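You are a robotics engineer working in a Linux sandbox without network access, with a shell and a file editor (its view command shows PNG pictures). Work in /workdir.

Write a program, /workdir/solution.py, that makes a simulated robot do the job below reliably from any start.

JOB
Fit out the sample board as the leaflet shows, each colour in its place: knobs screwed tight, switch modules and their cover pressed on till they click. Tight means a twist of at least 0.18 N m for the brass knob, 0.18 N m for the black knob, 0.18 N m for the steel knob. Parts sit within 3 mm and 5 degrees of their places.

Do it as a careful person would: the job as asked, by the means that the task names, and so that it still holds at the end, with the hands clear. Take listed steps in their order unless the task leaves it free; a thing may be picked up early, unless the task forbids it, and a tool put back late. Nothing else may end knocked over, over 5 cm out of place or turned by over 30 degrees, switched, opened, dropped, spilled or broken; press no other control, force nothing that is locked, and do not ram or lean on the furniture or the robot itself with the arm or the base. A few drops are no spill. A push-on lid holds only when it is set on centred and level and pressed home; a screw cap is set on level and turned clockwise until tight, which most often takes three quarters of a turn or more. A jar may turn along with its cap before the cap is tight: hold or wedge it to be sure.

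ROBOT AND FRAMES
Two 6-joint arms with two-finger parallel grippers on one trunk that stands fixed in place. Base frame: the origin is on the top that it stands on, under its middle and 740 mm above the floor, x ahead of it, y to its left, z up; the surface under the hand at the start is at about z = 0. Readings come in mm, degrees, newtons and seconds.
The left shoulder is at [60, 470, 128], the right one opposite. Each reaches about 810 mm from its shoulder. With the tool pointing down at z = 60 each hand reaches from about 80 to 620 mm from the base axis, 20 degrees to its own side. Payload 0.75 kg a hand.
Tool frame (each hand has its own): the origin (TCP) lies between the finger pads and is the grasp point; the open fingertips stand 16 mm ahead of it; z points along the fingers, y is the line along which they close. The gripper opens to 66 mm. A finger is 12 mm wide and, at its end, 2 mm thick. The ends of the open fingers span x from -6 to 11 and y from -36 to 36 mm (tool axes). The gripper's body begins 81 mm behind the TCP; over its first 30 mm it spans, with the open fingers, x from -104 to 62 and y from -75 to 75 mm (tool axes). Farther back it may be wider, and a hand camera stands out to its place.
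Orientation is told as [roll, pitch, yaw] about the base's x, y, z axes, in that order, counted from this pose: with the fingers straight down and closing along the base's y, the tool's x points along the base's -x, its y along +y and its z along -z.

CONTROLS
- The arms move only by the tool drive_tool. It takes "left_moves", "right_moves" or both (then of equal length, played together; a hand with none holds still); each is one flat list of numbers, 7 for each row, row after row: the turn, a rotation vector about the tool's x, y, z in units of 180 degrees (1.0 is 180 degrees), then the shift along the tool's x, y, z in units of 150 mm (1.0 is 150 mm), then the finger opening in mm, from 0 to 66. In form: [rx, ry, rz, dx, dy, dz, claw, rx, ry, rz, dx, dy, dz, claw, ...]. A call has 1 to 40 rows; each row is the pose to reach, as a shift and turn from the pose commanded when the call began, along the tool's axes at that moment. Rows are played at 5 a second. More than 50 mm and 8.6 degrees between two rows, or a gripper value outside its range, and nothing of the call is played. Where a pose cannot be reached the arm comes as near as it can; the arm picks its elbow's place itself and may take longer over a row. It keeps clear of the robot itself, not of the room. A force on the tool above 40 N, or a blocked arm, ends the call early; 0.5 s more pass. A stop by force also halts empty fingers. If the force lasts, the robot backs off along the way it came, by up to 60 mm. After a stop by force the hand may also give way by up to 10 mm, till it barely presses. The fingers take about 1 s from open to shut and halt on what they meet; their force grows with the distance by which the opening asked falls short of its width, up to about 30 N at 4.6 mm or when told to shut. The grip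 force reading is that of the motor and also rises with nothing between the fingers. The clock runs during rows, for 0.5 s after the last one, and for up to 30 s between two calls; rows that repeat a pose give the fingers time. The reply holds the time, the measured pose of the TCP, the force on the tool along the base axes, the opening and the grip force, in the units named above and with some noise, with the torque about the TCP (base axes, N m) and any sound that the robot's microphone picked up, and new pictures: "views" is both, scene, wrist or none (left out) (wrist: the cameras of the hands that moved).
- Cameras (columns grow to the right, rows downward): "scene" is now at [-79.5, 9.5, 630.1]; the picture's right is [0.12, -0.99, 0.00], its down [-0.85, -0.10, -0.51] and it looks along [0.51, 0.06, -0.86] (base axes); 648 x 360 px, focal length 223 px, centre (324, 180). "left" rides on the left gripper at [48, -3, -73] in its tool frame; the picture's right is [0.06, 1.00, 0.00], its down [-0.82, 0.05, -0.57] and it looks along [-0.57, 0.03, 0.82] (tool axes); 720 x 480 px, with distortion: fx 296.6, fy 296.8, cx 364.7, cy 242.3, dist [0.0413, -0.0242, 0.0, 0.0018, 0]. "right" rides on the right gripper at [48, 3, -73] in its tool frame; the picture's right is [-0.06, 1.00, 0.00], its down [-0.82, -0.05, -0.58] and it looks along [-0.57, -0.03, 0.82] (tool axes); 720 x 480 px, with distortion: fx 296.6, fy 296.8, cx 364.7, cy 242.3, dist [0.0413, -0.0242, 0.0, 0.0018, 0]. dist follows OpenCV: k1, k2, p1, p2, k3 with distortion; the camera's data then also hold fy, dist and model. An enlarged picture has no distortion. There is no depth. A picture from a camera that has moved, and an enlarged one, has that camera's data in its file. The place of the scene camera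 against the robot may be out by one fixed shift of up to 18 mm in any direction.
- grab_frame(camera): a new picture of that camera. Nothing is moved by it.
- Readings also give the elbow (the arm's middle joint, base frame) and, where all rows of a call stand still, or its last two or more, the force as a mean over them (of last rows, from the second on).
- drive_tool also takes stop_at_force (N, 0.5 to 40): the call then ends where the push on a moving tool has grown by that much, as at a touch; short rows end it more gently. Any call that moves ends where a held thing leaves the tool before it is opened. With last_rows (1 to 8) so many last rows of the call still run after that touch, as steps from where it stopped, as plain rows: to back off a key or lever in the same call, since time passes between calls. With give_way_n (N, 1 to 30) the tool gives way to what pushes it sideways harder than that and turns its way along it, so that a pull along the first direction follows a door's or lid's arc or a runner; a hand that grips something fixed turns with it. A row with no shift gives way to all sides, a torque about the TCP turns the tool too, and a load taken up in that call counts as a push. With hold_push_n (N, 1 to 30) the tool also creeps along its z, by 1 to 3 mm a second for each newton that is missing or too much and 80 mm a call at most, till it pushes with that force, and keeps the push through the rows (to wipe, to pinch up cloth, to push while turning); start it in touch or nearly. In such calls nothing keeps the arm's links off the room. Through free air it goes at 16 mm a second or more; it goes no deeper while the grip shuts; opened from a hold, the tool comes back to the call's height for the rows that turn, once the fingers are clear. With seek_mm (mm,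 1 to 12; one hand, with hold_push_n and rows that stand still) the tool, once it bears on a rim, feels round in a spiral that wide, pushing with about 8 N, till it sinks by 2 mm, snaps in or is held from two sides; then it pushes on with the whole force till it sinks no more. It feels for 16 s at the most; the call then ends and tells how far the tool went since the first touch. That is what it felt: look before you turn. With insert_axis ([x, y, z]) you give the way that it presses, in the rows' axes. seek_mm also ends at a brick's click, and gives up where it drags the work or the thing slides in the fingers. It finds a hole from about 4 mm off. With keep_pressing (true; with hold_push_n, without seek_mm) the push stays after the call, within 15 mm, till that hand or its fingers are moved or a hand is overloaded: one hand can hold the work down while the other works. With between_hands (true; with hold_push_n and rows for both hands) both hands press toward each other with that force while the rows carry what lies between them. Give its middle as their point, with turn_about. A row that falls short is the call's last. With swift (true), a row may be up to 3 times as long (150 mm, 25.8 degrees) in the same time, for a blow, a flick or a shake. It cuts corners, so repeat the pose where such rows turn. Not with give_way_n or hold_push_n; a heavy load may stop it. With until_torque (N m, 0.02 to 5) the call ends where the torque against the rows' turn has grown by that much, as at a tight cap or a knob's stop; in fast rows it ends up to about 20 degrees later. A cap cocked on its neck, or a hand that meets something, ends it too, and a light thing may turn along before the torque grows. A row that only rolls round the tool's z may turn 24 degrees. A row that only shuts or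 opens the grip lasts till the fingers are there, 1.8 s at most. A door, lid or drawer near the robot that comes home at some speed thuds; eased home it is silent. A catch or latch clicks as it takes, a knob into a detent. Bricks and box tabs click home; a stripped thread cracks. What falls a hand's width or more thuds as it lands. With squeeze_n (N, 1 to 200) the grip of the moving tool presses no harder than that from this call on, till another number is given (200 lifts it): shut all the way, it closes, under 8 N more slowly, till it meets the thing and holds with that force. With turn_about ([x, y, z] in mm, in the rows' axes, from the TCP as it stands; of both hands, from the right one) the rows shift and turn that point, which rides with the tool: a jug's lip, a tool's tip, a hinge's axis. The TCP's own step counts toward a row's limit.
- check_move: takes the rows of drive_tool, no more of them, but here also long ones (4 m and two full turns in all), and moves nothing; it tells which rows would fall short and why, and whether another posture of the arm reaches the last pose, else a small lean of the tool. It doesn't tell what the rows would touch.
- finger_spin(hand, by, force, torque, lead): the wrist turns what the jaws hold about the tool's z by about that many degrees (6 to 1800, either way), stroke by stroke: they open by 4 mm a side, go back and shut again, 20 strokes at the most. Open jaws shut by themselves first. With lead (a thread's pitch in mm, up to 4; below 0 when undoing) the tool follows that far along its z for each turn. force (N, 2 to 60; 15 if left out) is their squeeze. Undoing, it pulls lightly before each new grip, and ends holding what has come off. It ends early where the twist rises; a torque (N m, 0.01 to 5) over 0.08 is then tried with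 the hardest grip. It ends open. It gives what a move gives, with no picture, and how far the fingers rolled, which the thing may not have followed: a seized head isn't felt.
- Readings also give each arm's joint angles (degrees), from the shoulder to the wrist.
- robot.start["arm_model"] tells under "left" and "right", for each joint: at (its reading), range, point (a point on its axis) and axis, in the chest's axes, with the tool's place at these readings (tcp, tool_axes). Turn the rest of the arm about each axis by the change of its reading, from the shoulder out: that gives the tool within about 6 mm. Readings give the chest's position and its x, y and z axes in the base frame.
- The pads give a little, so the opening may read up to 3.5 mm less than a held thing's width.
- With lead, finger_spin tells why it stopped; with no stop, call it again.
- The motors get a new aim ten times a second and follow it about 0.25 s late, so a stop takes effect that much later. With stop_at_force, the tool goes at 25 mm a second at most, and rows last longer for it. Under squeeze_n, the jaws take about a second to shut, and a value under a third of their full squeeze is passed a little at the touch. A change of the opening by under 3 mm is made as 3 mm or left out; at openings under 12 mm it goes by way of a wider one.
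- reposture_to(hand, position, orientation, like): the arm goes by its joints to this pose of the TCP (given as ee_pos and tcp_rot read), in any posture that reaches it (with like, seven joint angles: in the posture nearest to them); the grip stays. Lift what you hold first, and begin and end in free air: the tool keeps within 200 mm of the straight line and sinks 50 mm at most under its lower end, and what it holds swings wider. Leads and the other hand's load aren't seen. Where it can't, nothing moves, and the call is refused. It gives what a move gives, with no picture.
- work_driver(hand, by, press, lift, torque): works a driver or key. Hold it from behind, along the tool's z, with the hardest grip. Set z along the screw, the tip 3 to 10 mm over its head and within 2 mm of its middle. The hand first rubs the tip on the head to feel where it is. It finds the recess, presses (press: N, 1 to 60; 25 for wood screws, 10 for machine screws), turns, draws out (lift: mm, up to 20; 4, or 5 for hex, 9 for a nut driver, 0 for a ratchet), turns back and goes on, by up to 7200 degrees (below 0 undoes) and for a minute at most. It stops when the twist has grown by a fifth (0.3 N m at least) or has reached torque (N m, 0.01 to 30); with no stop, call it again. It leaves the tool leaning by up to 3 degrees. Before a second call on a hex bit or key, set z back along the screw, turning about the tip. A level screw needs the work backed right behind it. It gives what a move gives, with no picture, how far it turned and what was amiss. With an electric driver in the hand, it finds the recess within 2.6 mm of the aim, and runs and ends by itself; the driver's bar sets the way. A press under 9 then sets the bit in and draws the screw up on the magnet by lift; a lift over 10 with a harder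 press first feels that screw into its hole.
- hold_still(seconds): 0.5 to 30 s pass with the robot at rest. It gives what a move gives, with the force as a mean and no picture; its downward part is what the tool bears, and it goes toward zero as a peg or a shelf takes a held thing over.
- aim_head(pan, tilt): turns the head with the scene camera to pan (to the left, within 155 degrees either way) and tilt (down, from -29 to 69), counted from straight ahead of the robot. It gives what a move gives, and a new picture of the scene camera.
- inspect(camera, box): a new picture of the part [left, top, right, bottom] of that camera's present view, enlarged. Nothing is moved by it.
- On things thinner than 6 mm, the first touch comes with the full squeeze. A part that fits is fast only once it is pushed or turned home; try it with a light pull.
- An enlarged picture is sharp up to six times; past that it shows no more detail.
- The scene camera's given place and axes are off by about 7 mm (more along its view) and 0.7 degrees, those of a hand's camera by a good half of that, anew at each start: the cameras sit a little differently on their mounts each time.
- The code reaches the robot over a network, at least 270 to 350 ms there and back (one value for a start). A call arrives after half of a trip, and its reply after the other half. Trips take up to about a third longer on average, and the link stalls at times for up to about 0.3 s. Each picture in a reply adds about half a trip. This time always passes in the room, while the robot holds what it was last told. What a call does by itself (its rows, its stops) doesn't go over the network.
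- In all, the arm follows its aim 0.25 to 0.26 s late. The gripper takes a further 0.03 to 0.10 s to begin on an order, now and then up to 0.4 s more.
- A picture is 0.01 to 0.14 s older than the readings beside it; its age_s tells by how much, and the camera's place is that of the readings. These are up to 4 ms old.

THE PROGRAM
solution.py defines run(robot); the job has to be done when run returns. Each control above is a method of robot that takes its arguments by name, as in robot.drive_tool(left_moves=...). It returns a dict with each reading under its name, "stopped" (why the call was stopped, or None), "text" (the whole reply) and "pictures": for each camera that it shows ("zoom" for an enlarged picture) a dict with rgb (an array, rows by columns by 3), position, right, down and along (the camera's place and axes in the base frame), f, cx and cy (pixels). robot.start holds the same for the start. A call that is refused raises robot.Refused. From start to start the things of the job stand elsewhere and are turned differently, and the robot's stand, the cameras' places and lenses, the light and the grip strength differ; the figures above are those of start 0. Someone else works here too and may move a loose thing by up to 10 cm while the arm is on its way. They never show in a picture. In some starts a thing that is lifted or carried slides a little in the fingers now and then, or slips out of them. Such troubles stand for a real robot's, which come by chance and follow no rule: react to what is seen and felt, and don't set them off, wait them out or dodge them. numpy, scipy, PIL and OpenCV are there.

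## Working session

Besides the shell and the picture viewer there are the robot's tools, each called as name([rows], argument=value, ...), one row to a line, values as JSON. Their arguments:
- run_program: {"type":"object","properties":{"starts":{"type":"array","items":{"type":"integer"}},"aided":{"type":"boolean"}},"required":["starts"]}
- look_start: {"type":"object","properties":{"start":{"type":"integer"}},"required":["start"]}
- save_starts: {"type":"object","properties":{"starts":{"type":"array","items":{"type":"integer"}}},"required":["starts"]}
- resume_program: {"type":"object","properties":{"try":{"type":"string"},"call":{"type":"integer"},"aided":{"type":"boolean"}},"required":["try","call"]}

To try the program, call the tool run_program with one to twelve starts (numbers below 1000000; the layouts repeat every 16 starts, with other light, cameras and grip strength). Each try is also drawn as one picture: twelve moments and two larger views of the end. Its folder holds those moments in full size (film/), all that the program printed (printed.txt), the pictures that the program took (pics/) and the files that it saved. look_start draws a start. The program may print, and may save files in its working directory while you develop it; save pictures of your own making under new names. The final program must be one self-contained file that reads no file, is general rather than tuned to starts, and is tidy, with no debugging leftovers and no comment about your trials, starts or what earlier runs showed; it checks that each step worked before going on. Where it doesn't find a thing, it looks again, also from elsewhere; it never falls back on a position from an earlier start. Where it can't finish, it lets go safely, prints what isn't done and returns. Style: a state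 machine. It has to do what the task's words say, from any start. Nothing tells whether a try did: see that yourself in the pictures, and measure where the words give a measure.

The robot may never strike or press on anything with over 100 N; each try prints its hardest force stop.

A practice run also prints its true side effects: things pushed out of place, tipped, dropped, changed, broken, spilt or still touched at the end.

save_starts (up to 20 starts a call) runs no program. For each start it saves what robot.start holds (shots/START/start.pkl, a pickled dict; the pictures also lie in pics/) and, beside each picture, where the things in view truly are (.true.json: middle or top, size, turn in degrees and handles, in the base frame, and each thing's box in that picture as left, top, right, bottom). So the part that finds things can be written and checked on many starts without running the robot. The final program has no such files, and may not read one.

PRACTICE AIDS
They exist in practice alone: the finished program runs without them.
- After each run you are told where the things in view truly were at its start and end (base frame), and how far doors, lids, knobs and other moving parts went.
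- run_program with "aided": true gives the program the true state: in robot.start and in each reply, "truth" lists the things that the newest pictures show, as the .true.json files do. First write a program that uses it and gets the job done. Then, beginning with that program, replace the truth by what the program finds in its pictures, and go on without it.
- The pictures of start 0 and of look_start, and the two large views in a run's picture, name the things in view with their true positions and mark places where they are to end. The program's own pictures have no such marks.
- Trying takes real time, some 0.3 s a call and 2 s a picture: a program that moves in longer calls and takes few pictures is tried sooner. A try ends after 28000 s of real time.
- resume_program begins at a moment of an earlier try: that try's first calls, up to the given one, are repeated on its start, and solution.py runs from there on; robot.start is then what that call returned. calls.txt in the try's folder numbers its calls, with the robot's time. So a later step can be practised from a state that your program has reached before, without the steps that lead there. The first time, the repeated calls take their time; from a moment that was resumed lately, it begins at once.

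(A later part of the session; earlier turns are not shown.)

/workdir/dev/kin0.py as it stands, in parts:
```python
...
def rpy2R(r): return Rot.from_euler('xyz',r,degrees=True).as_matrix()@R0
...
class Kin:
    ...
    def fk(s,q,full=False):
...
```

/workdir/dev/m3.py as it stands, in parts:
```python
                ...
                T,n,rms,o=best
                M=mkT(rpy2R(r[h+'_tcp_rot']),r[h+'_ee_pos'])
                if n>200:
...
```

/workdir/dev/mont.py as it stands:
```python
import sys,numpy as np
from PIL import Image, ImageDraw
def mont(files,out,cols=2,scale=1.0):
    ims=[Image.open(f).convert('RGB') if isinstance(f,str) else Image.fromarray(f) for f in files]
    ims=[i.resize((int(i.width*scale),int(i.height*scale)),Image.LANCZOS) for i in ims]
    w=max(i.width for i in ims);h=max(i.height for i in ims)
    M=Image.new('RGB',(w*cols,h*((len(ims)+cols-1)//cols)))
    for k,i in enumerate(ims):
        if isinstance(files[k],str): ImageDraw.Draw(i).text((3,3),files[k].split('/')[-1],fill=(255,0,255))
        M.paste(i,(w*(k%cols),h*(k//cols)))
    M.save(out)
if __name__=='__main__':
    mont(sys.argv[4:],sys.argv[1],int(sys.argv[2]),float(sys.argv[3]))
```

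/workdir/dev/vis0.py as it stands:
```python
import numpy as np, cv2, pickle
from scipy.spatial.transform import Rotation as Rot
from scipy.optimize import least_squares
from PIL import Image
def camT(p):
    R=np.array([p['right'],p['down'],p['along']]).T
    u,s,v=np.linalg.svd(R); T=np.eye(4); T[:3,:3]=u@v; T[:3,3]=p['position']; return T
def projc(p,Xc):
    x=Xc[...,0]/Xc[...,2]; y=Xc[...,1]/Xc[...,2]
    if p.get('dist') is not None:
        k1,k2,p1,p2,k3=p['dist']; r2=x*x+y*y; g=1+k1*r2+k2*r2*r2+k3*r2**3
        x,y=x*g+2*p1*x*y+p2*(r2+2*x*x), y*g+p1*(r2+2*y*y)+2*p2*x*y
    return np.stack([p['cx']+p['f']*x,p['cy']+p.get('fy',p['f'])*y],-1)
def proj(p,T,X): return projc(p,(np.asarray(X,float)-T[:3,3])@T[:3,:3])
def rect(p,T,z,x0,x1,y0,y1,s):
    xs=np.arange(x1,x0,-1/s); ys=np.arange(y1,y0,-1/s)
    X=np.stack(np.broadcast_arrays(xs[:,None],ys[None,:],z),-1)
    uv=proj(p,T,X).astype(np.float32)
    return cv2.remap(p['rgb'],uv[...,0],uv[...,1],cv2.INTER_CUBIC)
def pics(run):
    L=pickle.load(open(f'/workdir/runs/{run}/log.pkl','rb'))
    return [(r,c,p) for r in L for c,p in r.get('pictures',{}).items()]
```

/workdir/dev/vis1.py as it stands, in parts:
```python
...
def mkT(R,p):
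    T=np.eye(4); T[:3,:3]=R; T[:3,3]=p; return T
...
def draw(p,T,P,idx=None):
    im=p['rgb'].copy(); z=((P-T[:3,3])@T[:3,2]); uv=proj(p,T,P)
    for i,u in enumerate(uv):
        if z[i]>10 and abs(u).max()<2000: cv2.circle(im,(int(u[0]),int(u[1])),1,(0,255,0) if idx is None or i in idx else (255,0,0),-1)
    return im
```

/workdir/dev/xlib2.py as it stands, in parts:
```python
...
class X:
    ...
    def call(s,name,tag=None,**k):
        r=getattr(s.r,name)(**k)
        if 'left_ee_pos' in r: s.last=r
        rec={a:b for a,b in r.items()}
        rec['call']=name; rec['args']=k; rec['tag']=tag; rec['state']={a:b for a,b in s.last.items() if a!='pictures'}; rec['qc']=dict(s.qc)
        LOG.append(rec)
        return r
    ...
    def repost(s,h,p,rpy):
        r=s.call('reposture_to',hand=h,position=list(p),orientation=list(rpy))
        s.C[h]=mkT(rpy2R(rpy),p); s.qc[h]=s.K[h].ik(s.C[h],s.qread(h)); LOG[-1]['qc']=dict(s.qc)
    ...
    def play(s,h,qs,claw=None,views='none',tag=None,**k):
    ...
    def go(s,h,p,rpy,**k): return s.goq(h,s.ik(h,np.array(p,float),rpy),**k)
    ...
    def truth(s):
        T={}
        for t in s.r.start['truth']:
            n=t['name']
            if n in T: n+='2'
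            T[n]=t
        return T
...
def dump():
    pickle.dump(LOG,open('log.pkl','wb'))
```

```bash
cd /workdir/dev; cat > m4.py <<'EOF'
from vis1 import *
from kin0 import *
D=pickle.load(open('/tmp/cal.pkl','rb'))
def err(A,B): return np.r_[(A[:3,3]-B[:3,3]),np.degrees(Rot.from_matrix(A[:3,:3]@B[:3,:3].T).as_rotvec())]
W=np.array([1,1,1,4,4,4.])
def feats(d):
    T,J,A,P=d['kin'].fk(d['q'],True)
    g=np.array([0,0,-1.])
    # gravity lever of three lumped masses
    pts=[(P[1]+P[2])/2,(P[2]+P[4])/2,(P[4]+T[:3,3])/2]; m=[1,.9,1.0]; last=[1,3,5]
    tau=np.array([sum(mm*np.cross(p-P[j],g)@A[j] for p,mm,l in zip(pts,m,last) if j<=l) for j in range(6)])/1000
    return tau
for d in D:
    d['tau']=feats(d); d['dir']=np.sign(d['qs'][-1]-d['qs'][0])
    d['Tw']=mkT(d['T'][:3,:3],d['T'][:3,3]+d['B']); d['T0w']=mkT(d['T0'][:3,:3],d['T0'][:3,3]+d['B'])
    d['mount']=np.linalg.inv(d['M'])@d['T0w']
def small(x): return mkT(Rot.from_rotvec(np.radians(x[3:6])).as_matrix(),x[:3])
for mode in ['off','off+sag','off+sag+back','off+sag+back+scale','off+sag+back+base','off+sag+back+sin']:
  print(mode)
  for s in (1,4,9,15):
    for h in ('left','right'):
        E=[d for d in D if d['s']==s and d['h']==h]
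        if len(E)<11: continue
        def res(x):
            R=[]
            for d in E:
                dq=x[:6].copy()
                if 'sag' in mode: dq+=x[12:18]*d['tau']
                if 'back' in mode: dq+=x[18:24]*d['dir']
                if 'scale' in mode: dq+=x[24:30]*(d['q']-d['kin'].q0)
                if 'sin' in mode: dq+=x[24:30]*np.sin(d['q'])+x[30:36]*np.cos(d['q'])
                T=d['kin'].fk(d['q']+np.radians(dq))[0]@small(x[6:12])@d['mount']
                if 'base' in mode: T=small(x[24:30])@T
                R.append(err(T,d['Tw'])*W)
            return np.r_[np.concatenate(R),x[:9]*.05,x[9:12]*1,x[12:]*.1]
        o=least_squares(res,np.zeros(36)); r=o.fun[:6*len(E)].reshape(-1,6)/W
        print(s,h[0],len(E),'rms',r.std(0),'off',o.x[:6].round(1),'mnt',o.x[6:12].round(1), o.x[12:30 if mode.count('+')>2 else 24].round(1) if mode in('off+sag+back','off+sag+back+scale') else '')
EOF
python3 m4.py
```

```text
off
1 l 14 rms [1.62 1.9  2.03 0.14 0.14 0.12] off [ 1.4 -0.8  0.3 -1.8 -2.5 -1.7] mnt [ 6.6 -1.9  2.1  0.5  0.1  0. ] 
1 r 14 rms [0.63 0.64 1.42 0.13 0.11 0.09] off [-0.   0.5 -0.5 -0.4  1.5 -0.4] mnt [-0.6  2.   8.4  0.4  0.1 -0. ] 
4 l 14 rms [1.   1.33 1.36 0.1  0.11 0.09] off [-1.  -0.7  0.4  3.4 -1.  -0.2] mnt [ 0.2 -0.3 12.3 -0.1  0.   0. ] 
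4 r 14 rms [0.62 0.36 0.55 0.18 0.11 0.08] off [ 0.6  0.1  0.5 -1.1 -0.9 -0.5] mnt [ 0.8  0.8  6.1  0.8 -0.3 -0. ] 
9 r 14 rms [1.14 0.76 1.97 0.09 0.11 0.13] off [-1.5 -0.6  0.1  3.7  0.  -1.6] mnt [-2.9 -5.4 11.3 -0.1 -0.1 -0. ] 
15 r 14 rms [43.24 10.02 21.95  1.62  2.24  2.7 ] off [ 0.5  2.7 -6.1  3.2 -1.6  0.7] mnt [36.4  2.8  7.3 -2.7  1.3  0. ] 
off+sag
1 l 14 rms [1.56 1.9  1.65 0.19 0.16 0.12] off [ 1.4 -1.1 -5.  -1.7 -2.4 -1.7] mnt [ 6.8 -1.7  2.9  0.5  0.2  0. ] 
1 r 14 rms [0.57 0.63 1.33 0.15 0.09 0.1 ] off [-0.   0.9 -1.7 -0.4  1.3 -0.4] mnt [-0.6  2.1  7.3  0.4  0.  -0. ] 
4 l 14 rms [1.02 1.37 1.07 0.15 0.12 0.1 ] off [-1.  -1.1 -0.5  3.4 -0.8 -0.2] mnt [ 0.3 -0.3 13.4 -0.1  0.1  0. ] 
4 r 14 rms [0.61 0.34 0.56 0.18 0.11 0.08] off [ 0.6  0.1 -0.2 -1.1 -0.9 -0.5] mnt [ 0.7  0.8  6.2  0.8 -0.3 -0. ] 
9 r 14 rms [1.07 0.79 1.95 0.09 0.11 0.13] off [-1.5 -0.4 -2.4  3.7 -0.  -1.6] mnt [-2.8 -5.4 10.8 -0.1 -0.1 -0. ] 
15 r 14 rms [43.5   9.56 20.1   1.86  2.27  2.7 ] off [ 0.5  6.  37.3  3.2 -1.9  0.6] mnt [37.3  3.8  1.9 -2.2  0.8  0. ] 
off+sag+back
1 l 14 rms [1.29 1.75 1.6  0.21 0.21 0.12] off [ 1.4 -1.1 -4.4 -1.7 -2.5 -1.7] mnt [ 7.  -1.9  2.7  0.5  0.2  0. ] [-0.   0.2 11.3  1.6  0.3  0.   0.  -0.1 -0.2 -0.  -0.1 -0. ]
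1 r 14 rms [0.49 0.67 1.29 0.14 0.1  0.09] off [-0.   1.  -0.6 -0.4  1.1 -0.4] mnt [-0.6  2.1  6.4  0.4  0.1 -0. ] [-0.  -0.5  1.1 -2.5 -2.4  0.   0.   0.  -0.  -0.   0.1 -0. ]
4 l 14 rms [0.86 1.33 0.95 0.14 0.15 0.09] off [-1.  -1.3 -0.8  3.4 -0.5 -0.2] mnt [ 0.5 -0.2 15.  -0.1  0.1  0. ] [ 0.   0.6  1.8  0.5  2.4 -0.   0.  -0.1 -0.1 -0.1 -0.1 -0. ]
4 r 14 rms [0.59 0.31 0.56 0.16 0.11 0.06] off [ 0.6  0.1  0.6 -1.1 -1.  -0.5] mnt [ 0.7  0.7  5.5  0.8 -0.4 -0. ] [ 0.   0.  -0.1  3.4  2.2 -0.   0.  -0.1 -0.1 -0.  -0.1 -0. ]
9 r 14 rms [0.84 0.84 1.52 0.11 0.09 0.15] off [-1.5  0.1  1.7  3.7 -0.4 -1.6] mnt [-2.5 -5.4  9.5 -0.  -0.  -0. ] [ 0.  -0.8 -2.9 -0.2  0.8 -0.  -0.   0.1 -0.1 -0.1  0.  -0.1]
15 r 14 rms [42.41 10.62 19.36  2.02  2.45  2.64] off [ 0.5  5.2 64.4  3.3 -0.4  0.8] mnt [33.6  1.2  5.6 -1.8  0.   0. ] [   0.    -2.6 -165.3    3.1  -26.9   -0.     0.2    0.8    1.6    0.6   -0.5    0.7]
off+sag+back+scale
1 l 14 rms [1.44 1.13 1.58 0.19 0.19 0.15] off [ 1.5 -2.   0.4 -1.8 -3.4 -1.5] mnt [ 5.6 -1.4  1.2  0.5  0.1  0. ] [ 0.   1.2  2.3 -0.1 -6.1 -0.  -0.  -0.1 -0.1  0.  -0.  -0.   0.6 -1.3 -1.   0.5 -1.3  0.2]
1 r 14 rms [0.47 0.69 1.23 0.14 0.1  0.1 ] off [-0.   1.1 -0.  -0.4  0.7 -0.5] mnt [-0.4  2.3  5.2  0.4  0.1 -0. ] [ 0.  -0.6  0.2  0.1 -2.7 -0.   0.   0.   0.  -0.   0.1  0.  -0.1 -0.2 -0.3  0.8 -0.4 -0.1]
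4 l 14 rms [0.56 0.82 0.91 0.15 0.11 0.12] off [-0.9 -1.5  3.4  3.4 -1.8  0. ] mnt [-1.1  0.9 11.  -0.1  0.1 -0. ] [ 0.   0.5 -4.5  0.1 -8.2 -0.  -0.  -0.  -0.  -0.  -0.1 -0.   0.6 -0.6 -0.9 -1.1 -1.2  0.2]
4 r 14 rms [0.51 0.32 0.53 0.15 0.11 0.04] off [ 0.6  0.  -0.9 -1.1 -0.6 -0.5] mnt [ 0.5  0.4  7.5  0.8 -0.4 -0. ] [ 0.  -0.   2.6  0.   1.8  0.   0.  -0.1 -0.1  0.  -0.1 -0.   0.1  0.3  0.3 -0.9 -0.4 -0. ]
9 r 14 rms [0.62 0.77 1.56 0.1  0.1  0.15] off [-1.5 -0.9  1.7  3.7 -0.7 -1.6] mnt [-3.3 -5.6  8.5 -0.  -0.  -0. ] [ 0.   0.7 -2.   0.   0.9 -0.  -0.   0.1 -0.1 -0.1  0.  -0.1  0.3 -1.2 -0.3 -0.2 -0.2  0.1]
15 r 14 rms [40.12 12.61 19.93  2.    2.58  2.22] off [ 0.1  7.5 30.5  3.7  4.3  4.5] mnt [32.1 -2.3  9.3 -1.   0.   0. ] [ -0.  -10.4 -90.2   1.   23.3   0.    0.3  -0.    0.    0.8  -0.5  -0.6   0.6  11.6   9.1  -3.7  10.3   3.4]
off+sag+back+base
1 l 14 rms [1.2  0.69 1.46 0.11 0.17 0.1 ] off [ 1.8  0.4 -4.  -1.7 -3.1 -2.4] mnt [ 5.9  1.1 -3.2  0.4  0.   0. ] 
1 r 14 rms [0.55 0.54 0.7  0.12 0.1  0.05] off [-0.1  0.4 -1.  -0.7  1.8 -0.2] mnt [-0.5  2.7  5.7  0.4  0.3 -0. ] 
4 l 14 rms [0.5  0.69 0.67 0.07 0.07 0.09] off [-0.6  0.4  0.1  3.5 -1.7 -0.3] mnt [-1.4  1.4  5.4 -0.   0.1  0. ] 
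4 r 14 rms [0.35 0.25 0.31 0.06 0.08 0.06] off [ 0.3  0.2  0.2 -1.1 -0.5 -0.7] mnt [ 1.4 -0.   6.1  0.7 -0.1 -0. ] 
9 r 14 rms [0.41 0.35 0.47 0.07 0.05 0.08] off [-0.7 -0.4  0.7  3.1 -0.2 -1. ] mnt [-4.3 -4.3  4.7  0.2 -0.1 -0. ] 
15 r 14 rms [33.88 16.63 14.73  2.46  3.18  2.52] off [-2.5  4.6 20.6  6.5 -5.3 -2.3] mnt [ 27.3   5.3 336.2   1.6  -4.3  -0. ] 
off+sag+back+sin
1 l 14 rms [1.37 0.97 1.59 0.18 0.19 0.13] off [ 2.1 -4.6  1.2  0.2 -7.6 -1.8] mnt [ 5.1 -1.3 -2.   0.5  0.1  0. ] 
1 r 14 rms [0.4  0.65 1.2  0.14 0.1  0.09] off [ 1.1  1.8  0.3 -0.1 -1.9 -0.3] mnt [-0.5  2.5  4.   0.4  0.1 -0. ] 
4 l 14 rms [0.44 0.66 0.95 0.13 0.11 0.11] off [-0.6 -4.4  4.1  2.9 -6.9 -0.2] mnt [-1.4  0.8  8.8 -0.1  0.   0. ] 
4 r 14 rms [0.47 0.34 0.5  0.13 0.11 0.04] off [ 0.9  1.2 -0.2 -0.9 -3.5 -0.5] mnt [ 0.1  0.3  7.6  0.9 -0.4 -0. ] 
9 r 14 rms [0.57 0.67 1.55 0.1  0.09 0.14] off [-0.6 -0.7  2.3  2.8 -2.7 -1.6] mnt [-3.5 -5.5  7.5 -0.  -0.  -0. ] 
15 r 14 rms [32.66  8.63 20.74  2.59  3.03  2.88] off [-44.3  92.8 -49.7  10.8 118.8  -7.7] mnt [ 30.2 -29.5  42.9  -0.6   0.6  -0. ] 
```

```bash
cd /workdir/dev; python3 -c "
from vis1 import *
from mont import mont
P=pics('005_start4')
F=[(r,c,p) for r,c,p in P if r['tag']=='finger']
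print([(c,r[c+'_gripper_width']) for r,c,p in F])
g=lambda a:(255*(a/255.)**.6).astype(np.uint8)
mont([g(p['rgb']) for r,c,p in F[:4]]+[g(F[4][2]['rgb']),g(F[6][2]['rgb'])],'/tmp/a.png',2,1)
ims=[]
for s in (1,4,9,15):
    ims+=[p['rgb'] for r,c,p in pics(f'005_start{s}') if r['tag'] in ('scene','leaflet')]
mont(ims,'/tmp/b.png',2,1)
"
```

```text
[('left', 66.0), ('left', 49.9), ('left', 26.9), ('left', 0.0), ('right', 66.0), ('right', 49.9), ('right', 26.9), ('right', 0.0)]
```

View /tmp/a.png

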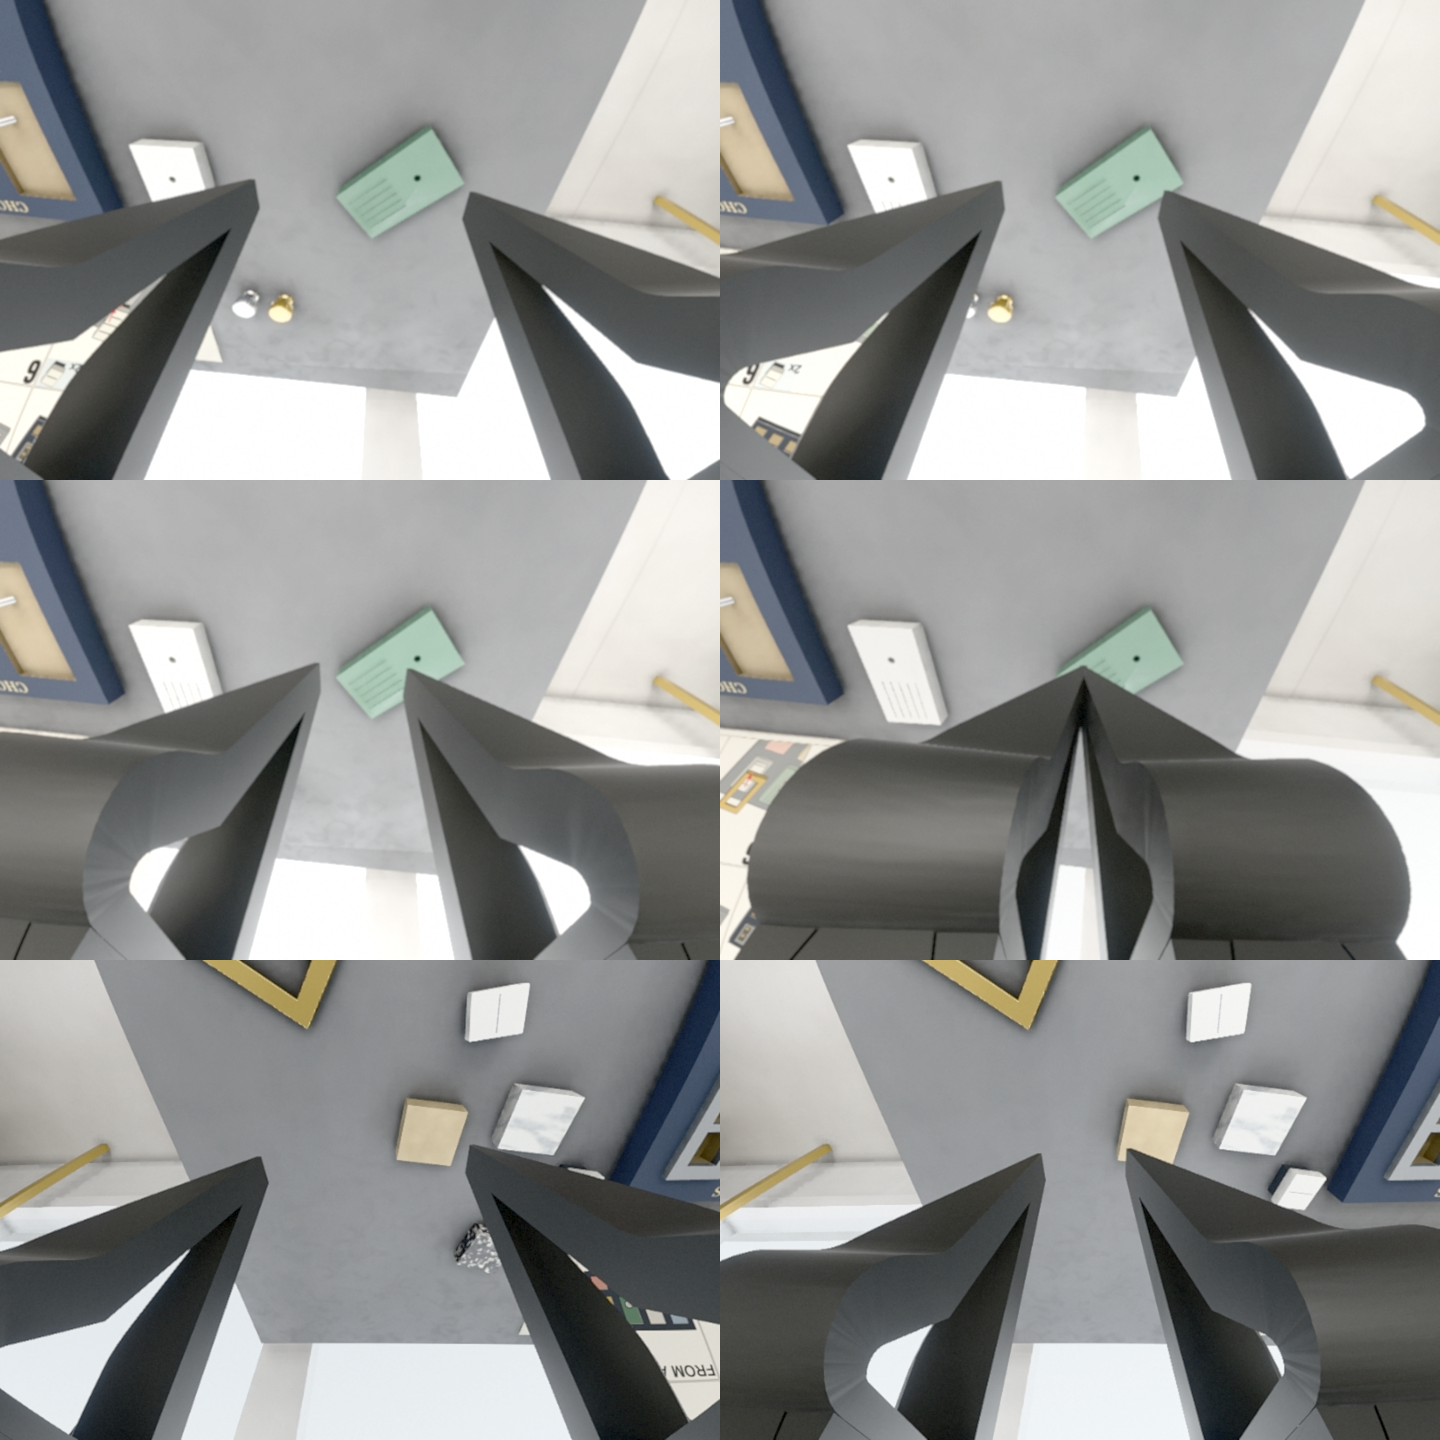

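View /tmp/b.png

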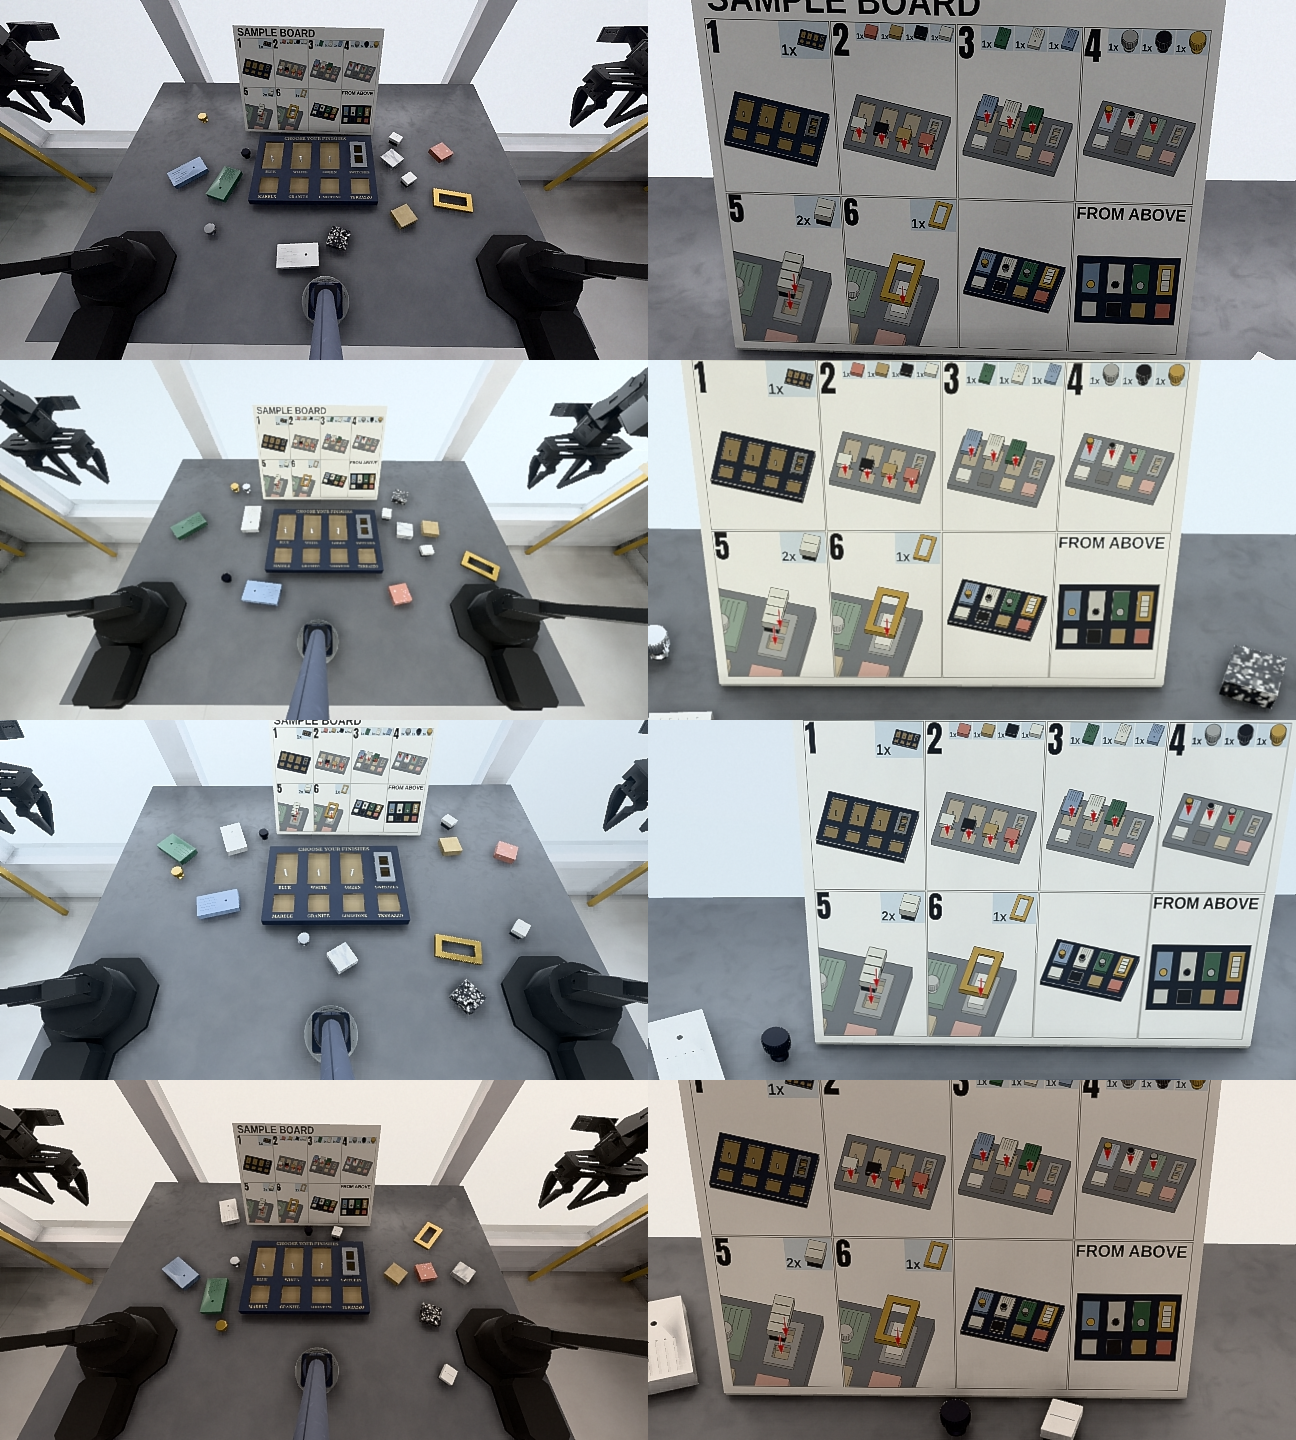

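```bash
cd /workdir/dev; cat > m5.py <<'EOF'
from vis1 import *
from kin0 import *
from mont import mont
def small(x): return mkT(Rot.from_rotvec(np.radians(x[3:6])).as_matrix(),x[:3])
V=[]
for s in (1,4,9,15):
    for r,c,p in pics(f'005_start{s}'):
        if r['tag']=='finger' and r[c+'_gripper_width']>10:
            M=mkT(rpy2R(r[c+'_tcp_rot']),r[c+'_ee_pos'])
            V.append(dict(s=s,h=c,p=p,w=r[c+'_gripper_width'],mount=np.linalg.inv(M)@camT(p),img=cv2.GaussianBlur(p['rgb'].astype(np.float32).mean(2),(0,0),.8)))
for h in ('left','right'):
    ms=[v['mount'] for v in V if v['h']==h]; m=mkT(Rot.from_matrix([a[:3,:3] for a in ms]).mean().as_matrix(),np.mean([a[:3,3] for a in ms],0)); print(h,np.round(m,4).tolist())
    for v in V:
        if v['h']==h: v['mount']=m
# points: A, A', B, C, D   (y from the pad face outward)
F0=np.array([[5,0,16],[5,2,16],[-5,0,16],[-10,0,-25],[16,25,-20.]])
v66=[v for v in V if v['s']==4 and v['h']=='left']
obs=[(0,-1,[(254,181),(248,180),(259,207),(145,480),(0,240)]),(0,1,[(470,192),(476,192),(463,217),(552,480),(720,277)]),(2,-1,[(319,183),(313,183),(320,210),(254,480),(90,257)]),(2,1,[(407,189),(413,190),(404,215),(447,480),(620,282)])]
def fp(F,w,sg): return (F+[0,w/2,0])*[1,sg,1]
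def res(x):
    F=F0+x[6:].reshape(5,3); R=[]
    for i,sg,u in obs:
        v=v66[i]; uv=proj(v['p'],small(x[:6])@v['mount'],fp(F,v['w'],sg)); u=np.array(u,float)
        R+=list((uv[:3]-u[:3]).ravel())
        for a,b in((2,3),(1,4)):
            t=uv[b]-uv[a]; t/=np.linalg.norm(t); d=u[b]-uv[a]; R.append(t[0]*d[1]-t[1]*d[0])
    return np.r_[R,x[:3]*.05,x[3:6]*2,x[6:]*np.array([[.1,5,5],[.1,.1,.5],[.1,.5,.1],[.02,.1,1],[.02,.02,1]]).ravel(),F[0,0]+F[2,0]]
o=least_squares(res,np.zeros(21)); F0=F0+o.x[6:].reshape(5,3); print(o.x[:6],F0,abs(o.fun).max())
SEG=[(0,2,8,.12,.88),(2,3,25,.04,.8),(1,4,25,.04,.75)]
def samples(F,w):
    P=[];D=[];S=[]
    for sg in(-1,1):
        G=fp(F,w,sg)
        for k,(a,b,n,t0,t1) in enumerate(SEG):
            for t in np.linspace(t0,t1,n): P.append(G[a]+t*(G[b]-G[a])); D.append((G[b]-G[a])/np.linalg.norm(G[b]-G[a])); S.append(sg*(1 if k<2 else -1))
    return np.array(P),np.array(D),np.array(S)
def srch(v,T,F,L):
    P,D,S=samples(F,v['w']); p=v['p']; uv=proj(p,T,P); t=proj(p,T,P+D*.3)-uv; t/=np.linalg.norm(t,axis=1)[:,None]
    n=np.stack([-t[:,1],t[:,0]],1)*S[:,None]; s=np.arange(-L-1,L+1.01,.5)
    pr=sum(cv2.remap(v['img'],*[(uv[:,None]+n[:,None]*s[None,:,None]+a*t[:,None]-.5).astype(np.float32)[...,k] for k in(0,1)],cv2.INTER_LINEAR,borderMode=cv2.BORDER_REPLICATE) for a in(-1,0,1))/3
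    sc=(pr[:,2:]-pr[:,:-2]); s=s[1:-1]; i=np.argmax((sc/(pr[:,:-2]+20))[:,1:-1],1)+1; r=np.arange(len(P))
    for _ in range(3): i=np.clip(i+(sc[r,i+1]>sc[r,i])*1-(sc[r,i-1]>sc[r,i])*1,1,len(s)-2)
    a,b,c=sc[r,i-1],sc[r,i],sc[r,i+1]; o=s[i]+.5*np.clip(.5*(a-c)/np.minimum(a-2*b+c,-1e-6),-1,1)
    ok=(b>4)&(uv>5).all(1)&(uv[:,0]<715)&(uv[:,1]<475)
    return uv+n*o[:,None],n,ok
keys=sorted({(v['s'],v['h']) for v in V}); x=np.zeros(15+6*len(keys))
def TT(x,v): k=keys.index((v['s'],v['h'])); return small(x[15+6*k:21+6*k])@v['mount']
for L,free in((40,0),(25,0),(12,0),(6,1),(3,1),(2,1)):
    F=F0+x[:15].reshape(5,3); O=[srch(v,TT(x,v),F,L) for v in V]
    def res(x):
        F=F0+x[:15].reshape(5,3); m=x[15:].reshape(-1,6)
        R=[((proj(v['p'],TT(x,v),samples(F,v['w'])[0])-q)*n).sum(1)[ok] for v,(q,n,ok) in zip(V,O)]
        return np.r_[np.concatenate(R),(m*[.02,.02,.02,1,1,1]).ravel(),x[:15]*(np.array([[.1,.1,.1],[.1,.1,.1],[.1,.1,.1],[.02,.02,1],[.02,.02,1]]).ravel() if free else 10),10*(F[0,0]+F[2,0]),10*(F[0,2]+F[2,2]-32)]
    o=least_squares(res,x,loss='cauchy',f_scale=max(.4,L/8),max_nfev=12); x=o.x
    print(L,np.median(abs(o.fun)),(abs(o.fun)<1).mean())
F=F0+x[:15].reshape(5,3); print(F)
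for k,m in zip(keys,x[15:].reshape(-1,6)): print(k,m)
mont([draw(v['p'],TT(x,v),samples(F,v['w'])[0]) for v in V[::4]],'/tmp/a.png',3,.66)
EOF
python3 m5.py
```

```text
left [[0.0598, -0.817, -0.5735, 47.7763], [0.9982, 0.0493, 0.0339, -2.947], [0.0005, -0.5745, 0.8185, -73.7101], [0.0, 0.0, 0.0, 1.0]]
right [[-0.06, -0.8169, -0.5736, 47.5726], [0.9982, -0.0487, -0.0351, 2.8624], [0.0007, -0.5747, 0.8184, -72.3791], [0.0, 0.0, 0.0, 1.0]]
[-4.76  1.11  5.25  0.13 -0.    0.17] [[  4.71   0.03  16.  ]
 [  4.6    1.95  16.2 ]
 [ -4.7    0.28  16.6 ]
 [-17.48   2.87 -25.01]
 [ 11.07  19.89 -19.98]] 1.6639083104136603
40 1.1342564383504106 0.45672907099964677
25 0.9268072759959157 0.5225193525686137
12 0.43013735789051566 0.7162523900573614
6 0.11297445367602155 0.8699891657638137
3 0.12908573082642993 0.8738878143133463
2 0.1286862325534328 0.8838684106222751
[[  3.09   0.09  16.13]
 [  5.53  -2.08  22.89]
 [ -3.12  -0.04  15.87]
 [-19.28   4.47 -28.83]
 [ 13.75  18.14 -19.96]]
(1, 'left') [ 3.78  1.78 -4.62  0.13  0.02 -0.67]
(1, 'right') [-1.05  3.33  4.08  0.3   0.14 -0.06]
(4, 'left') [-2.73  0.98  4.89 -0.07 -0.07 -0.13]
(4, 'right') [-0.03  0.25  1.82  0.72 -0.19  0.35]
(9, 'left') [-3.37 -3.17  8.04 -0.41 -0.15 -0.22]
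(9, 'right') [-5.49 -4.34  4.83  0.32 -0.09  0.36]
(15, 'left') [-5.05  3.75  6.59 -1.75  0.97  0.64]
(15, 'right') [-4.85 -3.84 10.4   1.93  0.6  -0.29]
```

View /tmp/a.png

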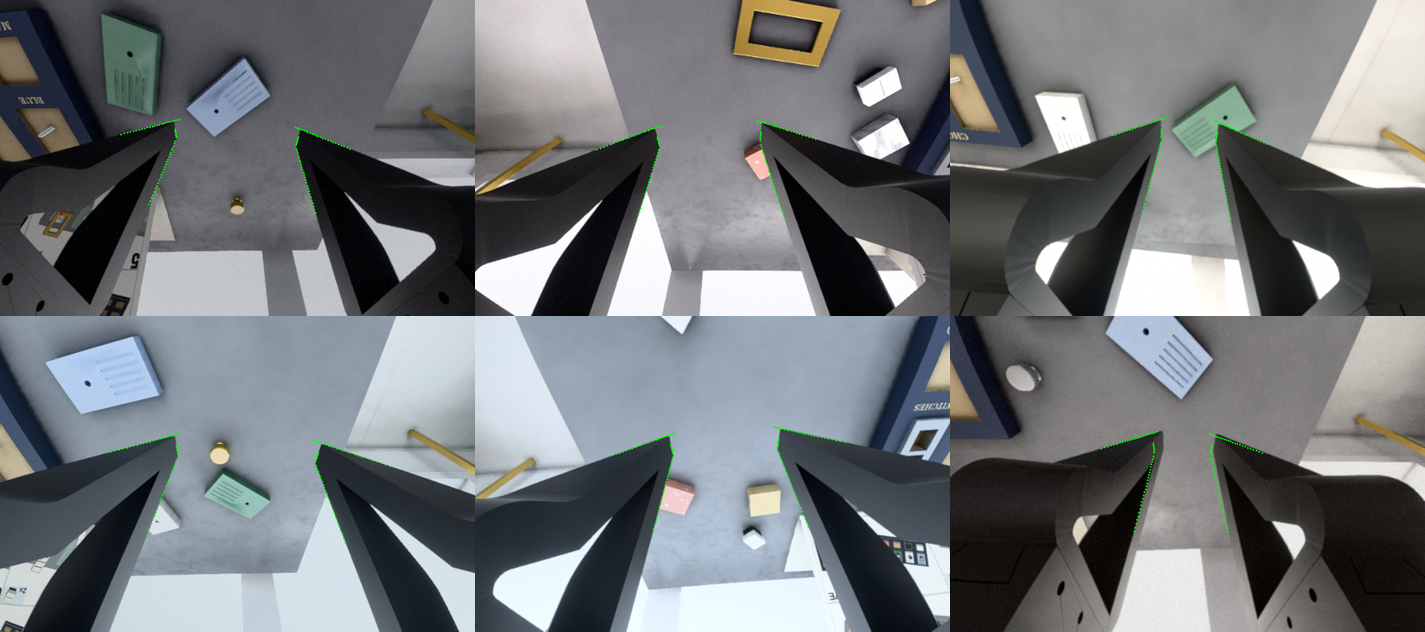

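```bash
cd /workdir/dev; cat > e3.py <<'EOF'
def run(robot):
    x=X(robot); T=x.truth(); B=np.array(T['sample board']['centre'])
    x.repost('left',[300,520,280],[0,0,0]); x.repost('right',[300,-520,280],[0,0,0])
    h='right'
    x.go(h,[B[0]-60,B[1]-110,200],[0,0,0])
    x.go(h,[B[0]-60,B[1]-110,100],[0,0,0],tag='ramp',views='wrist')
    q0=x.qc[h].copy(); st=np.radians([.08,.16,.16,.05,.1,.1]); k=0
    for d in [1]*20+[-1]*24+[1]*14:
        k+=d
        x.play(h,[q0+st*k]*2,tag='ramp',views='wrist' if k%4==0 else 'none')
    for i in range(3): x.call('hold_still',seconds=3,tag='ramp')
    rng=np.random.default_rng(0)
    for i in range(24):
        x.play(h,[q0+st*rng.uniform(-14,14,6)]*(1,2,4)[i%3],tag='rand',views='wrist' if i%3==0 else 'none')
    # press on the board's label strip with shut fingers
    P=np.array([B[0]-25,B[1]-88,75.])
    x.go(h,P,[0,0,0],claw=0,hold=5,tag='press',views='wrist')
    for i in range(24):
        P[2]-=4
        r=x.go(h,P,[0,0,0],tag='press',views='wrist' if i%3==2 else 'none')
        if r['stopped'] or np.linalg.norm(r[h+'_contact_force'])>25: break
    x.go(h,P+[0,0,20],[0,0,0],tag='press',views='wrist')
    x.go(h,[P[0],P[1],90],[0,0,0],tag='press',views='wrist')
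    r=x.call('reposture_to',hand=h,position=[P[0],P[1],95],orientation=[0,0,0],like=x.last[h+'_joint angles'],tag='rep')
    r=x.call('check_move',right_moves=[0,0,0,0,0,-.1,0],tag='chk'); print(r['text'])
    r=x.call('check_move',right_moves=[0,0,0,0,3,-.1,0],tag='chk'); print(r['text'])
    dump()
EOF
cat kin0.py xlib2.py e3.py > ../solution.py
```

```text
(no output)
```

run_program(starts=[1,4], aided=true)

```text
start 1: the program ran to its end; ended at 151 s after 107 calls; force stops 0; side effects: none; picture: runs/006_start1/film.png
truly, at the start (base frame, mm): marble sample middle [397.0, -199.0, 10.0], turned -50.0 degrees; granite sample middle [148.0, -32.0, 10.0], turned 162.0 degrees; limestone sample middle [209.0, -205.0, 10.0], turned -153.0 degrees; terrazzo sample middle [425.0, -354.0, 10.0], turned -59.0 degrees; blue door sample middle [345.0, 407.0, 9.0], turned 38.0 degrees; white door sample middle [103.0, 68.0, 9.0], turned 3.0 degrees; green door sample middle [307.0, 291.0, 9.0], turned -109.0 degrees; brass knob middle [562.0, 418.0, 13.0], turned -32.0 degrees; black knob middle [412.0, 247.0, 13.0], turned 76.0 degrees; steel knob middle [166.0, 295.0, 13.0], turned -97.0 degrees; switch module middle [473.0, -219.0, 14.0], turned 143.0 degrees; switch module middle [321.0, -235.0, 14.0], turned -145.0 degrees; switch cover middle [261.0, -350.0, 5.0], turned 169.0 degrees; sample board middle [360.0, 35.0, 23.0], turned -90.0 degrees; leaflet middle [604.0, 56.0, 133.0], turned -92.0 degrees
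truly, at the end (base frame, mm): marble sample middle [397.0, -199.0, 10.0], turned -50.0 degrees; granite sample middle [148.0, -32.0, 10.0], turned 162.0 degrees; limestone sample middle [209.0, -205.0, 10.0], turned -153.0 degrees; terrazzo sample middle [425.0, -354.0, 10.0], turned -59.0 degrees; blue door sample middle [345.0, 407.0, 9.0], turned 38.0 degrees; white door sample middle [103.0, 68.0, 9.0], turned 3.0 degrees; green door sample middle [307.0, 291.0, 9.0], turned -109.0 degrees; brass knob middle [562.0, 418.0, 13.0], turned -32.0 degrees; black knob middle [412.0, 247.0, 13.0], turned 76.0 degrees; steel knob middle [166.0, 295.0, 13.0], turned -97.0 degrees; switch module middle [473.0, -219.0, 14.0], turned 143.0 degrees; switch module middle [321.0, -235.0, 14.0], turned -145.0 degrees; switch cover middle [261.0, -350.0, 5.0], turned 169.0 degrees; sample board middle [360.0, 35.0, 23.0], turned -90.0 degrees; leaflet middle [604.0, 56.0, 133.0], turned -92.0 degrees
every row is in reach
right hand would fall short: row 1 (row 1: the arm is stretched; short by 357.0 mm and 0.0 degrees; no clear posture reaches the last pose from here)

start 4: the program ran to its end; ended at 156 s after 106 calls; force stops 0; side effects: none; picture: runs/006_start4/film.png
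truly, at the start (base frame, mm): marble sample middle [348.0, -282.0, 10.0], turned -9.0 degrees; granite sample middle [500.0, -295.0, 10.0], turned -111.0 degrees; limestone sample middle [356.0, -370.0, 10.0], turned 81.0 degrees; terrazzo sample middle [128.0, -229.0, 10.0], turned 102.0 degrees; blue door sample middle [131.0, 160.0, 9.0], turned 173.0 degrees; white door sample middle [393.0, 234.0, 9.0], turned -87.0 degrees; green door sample middle [362.0, 439.0, 9.0], turned -138.0 degrees; brass knob middle [534.0, 320.0, 13.0], turned -5.0 degrees; black knob middle [172.0, 268.0, 13.0], turned -110.0 degrees; steel knob middle [533.0, 276.0, 13.0], turned -2.0 degrees; switch module middle [412.0, -231.0, 14.0], turned 80.0 degrees; switch module middle [268.0, -335.0, 14.0], turned 6.0 degrees; switch cover middle [222.0, -495.0, 5.0], turned 147.0 degrees; sample board middle [310.0, -15.0, 23.0], turned -90.0 degrees; leaflet middle [587.0, 1.0, 133.0], turned -90.0 degrees
truly, at the end (base frame, mm): marble sample middle [348.0, -282.0, 10.0], turned -9.0 degrees; granite sample middle [500.0, -295.0, 10.0], turned -111.0 degrees; limestone sample middle [356.0, -370.0, 10.0], turned 81.0 degrees; terrazzo sample middle [128.0, -229.0, 10.0], turned 102.0 degrees; blue door sample middle [131.0, 160.0, 9.0], turned 173.0 degrees; white door sample middle [393.0, 234.0, 9.0], turned -87.0 degrees; green door sample middle [362.0, 439.0, 9.0], turned -138.0 degrees; brass knob middle [534.0, 320.0, 13.0], turned -5.0 degrees; black knob middle [172.0, 268.0, 13.0], turned -110.0 degrees; steel knob middle [533.0, 276.0, 13.0], turned -2.0 degrees; switch module middle [412.0, -231.0, 14.0], turned 80.0 degrees; switch module middle [268.0, -335.0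, 14.0], turned 6.0 degrees; switch cover middle [222.0, -495.0, 5.0], turned 147.0 degrees; sample board middle [310.0, -15.0, 23.0], turned -90.0 degrees; leaflet middle [587.0, 1.0, 133.0], turned -90.0 degrees
every row is in reach
right hand would fall short: row 1 (row 1: the arm is stretched; short by 281.0 mm and 0.0 degrees; no clear posture reaches the last pose from here)
```

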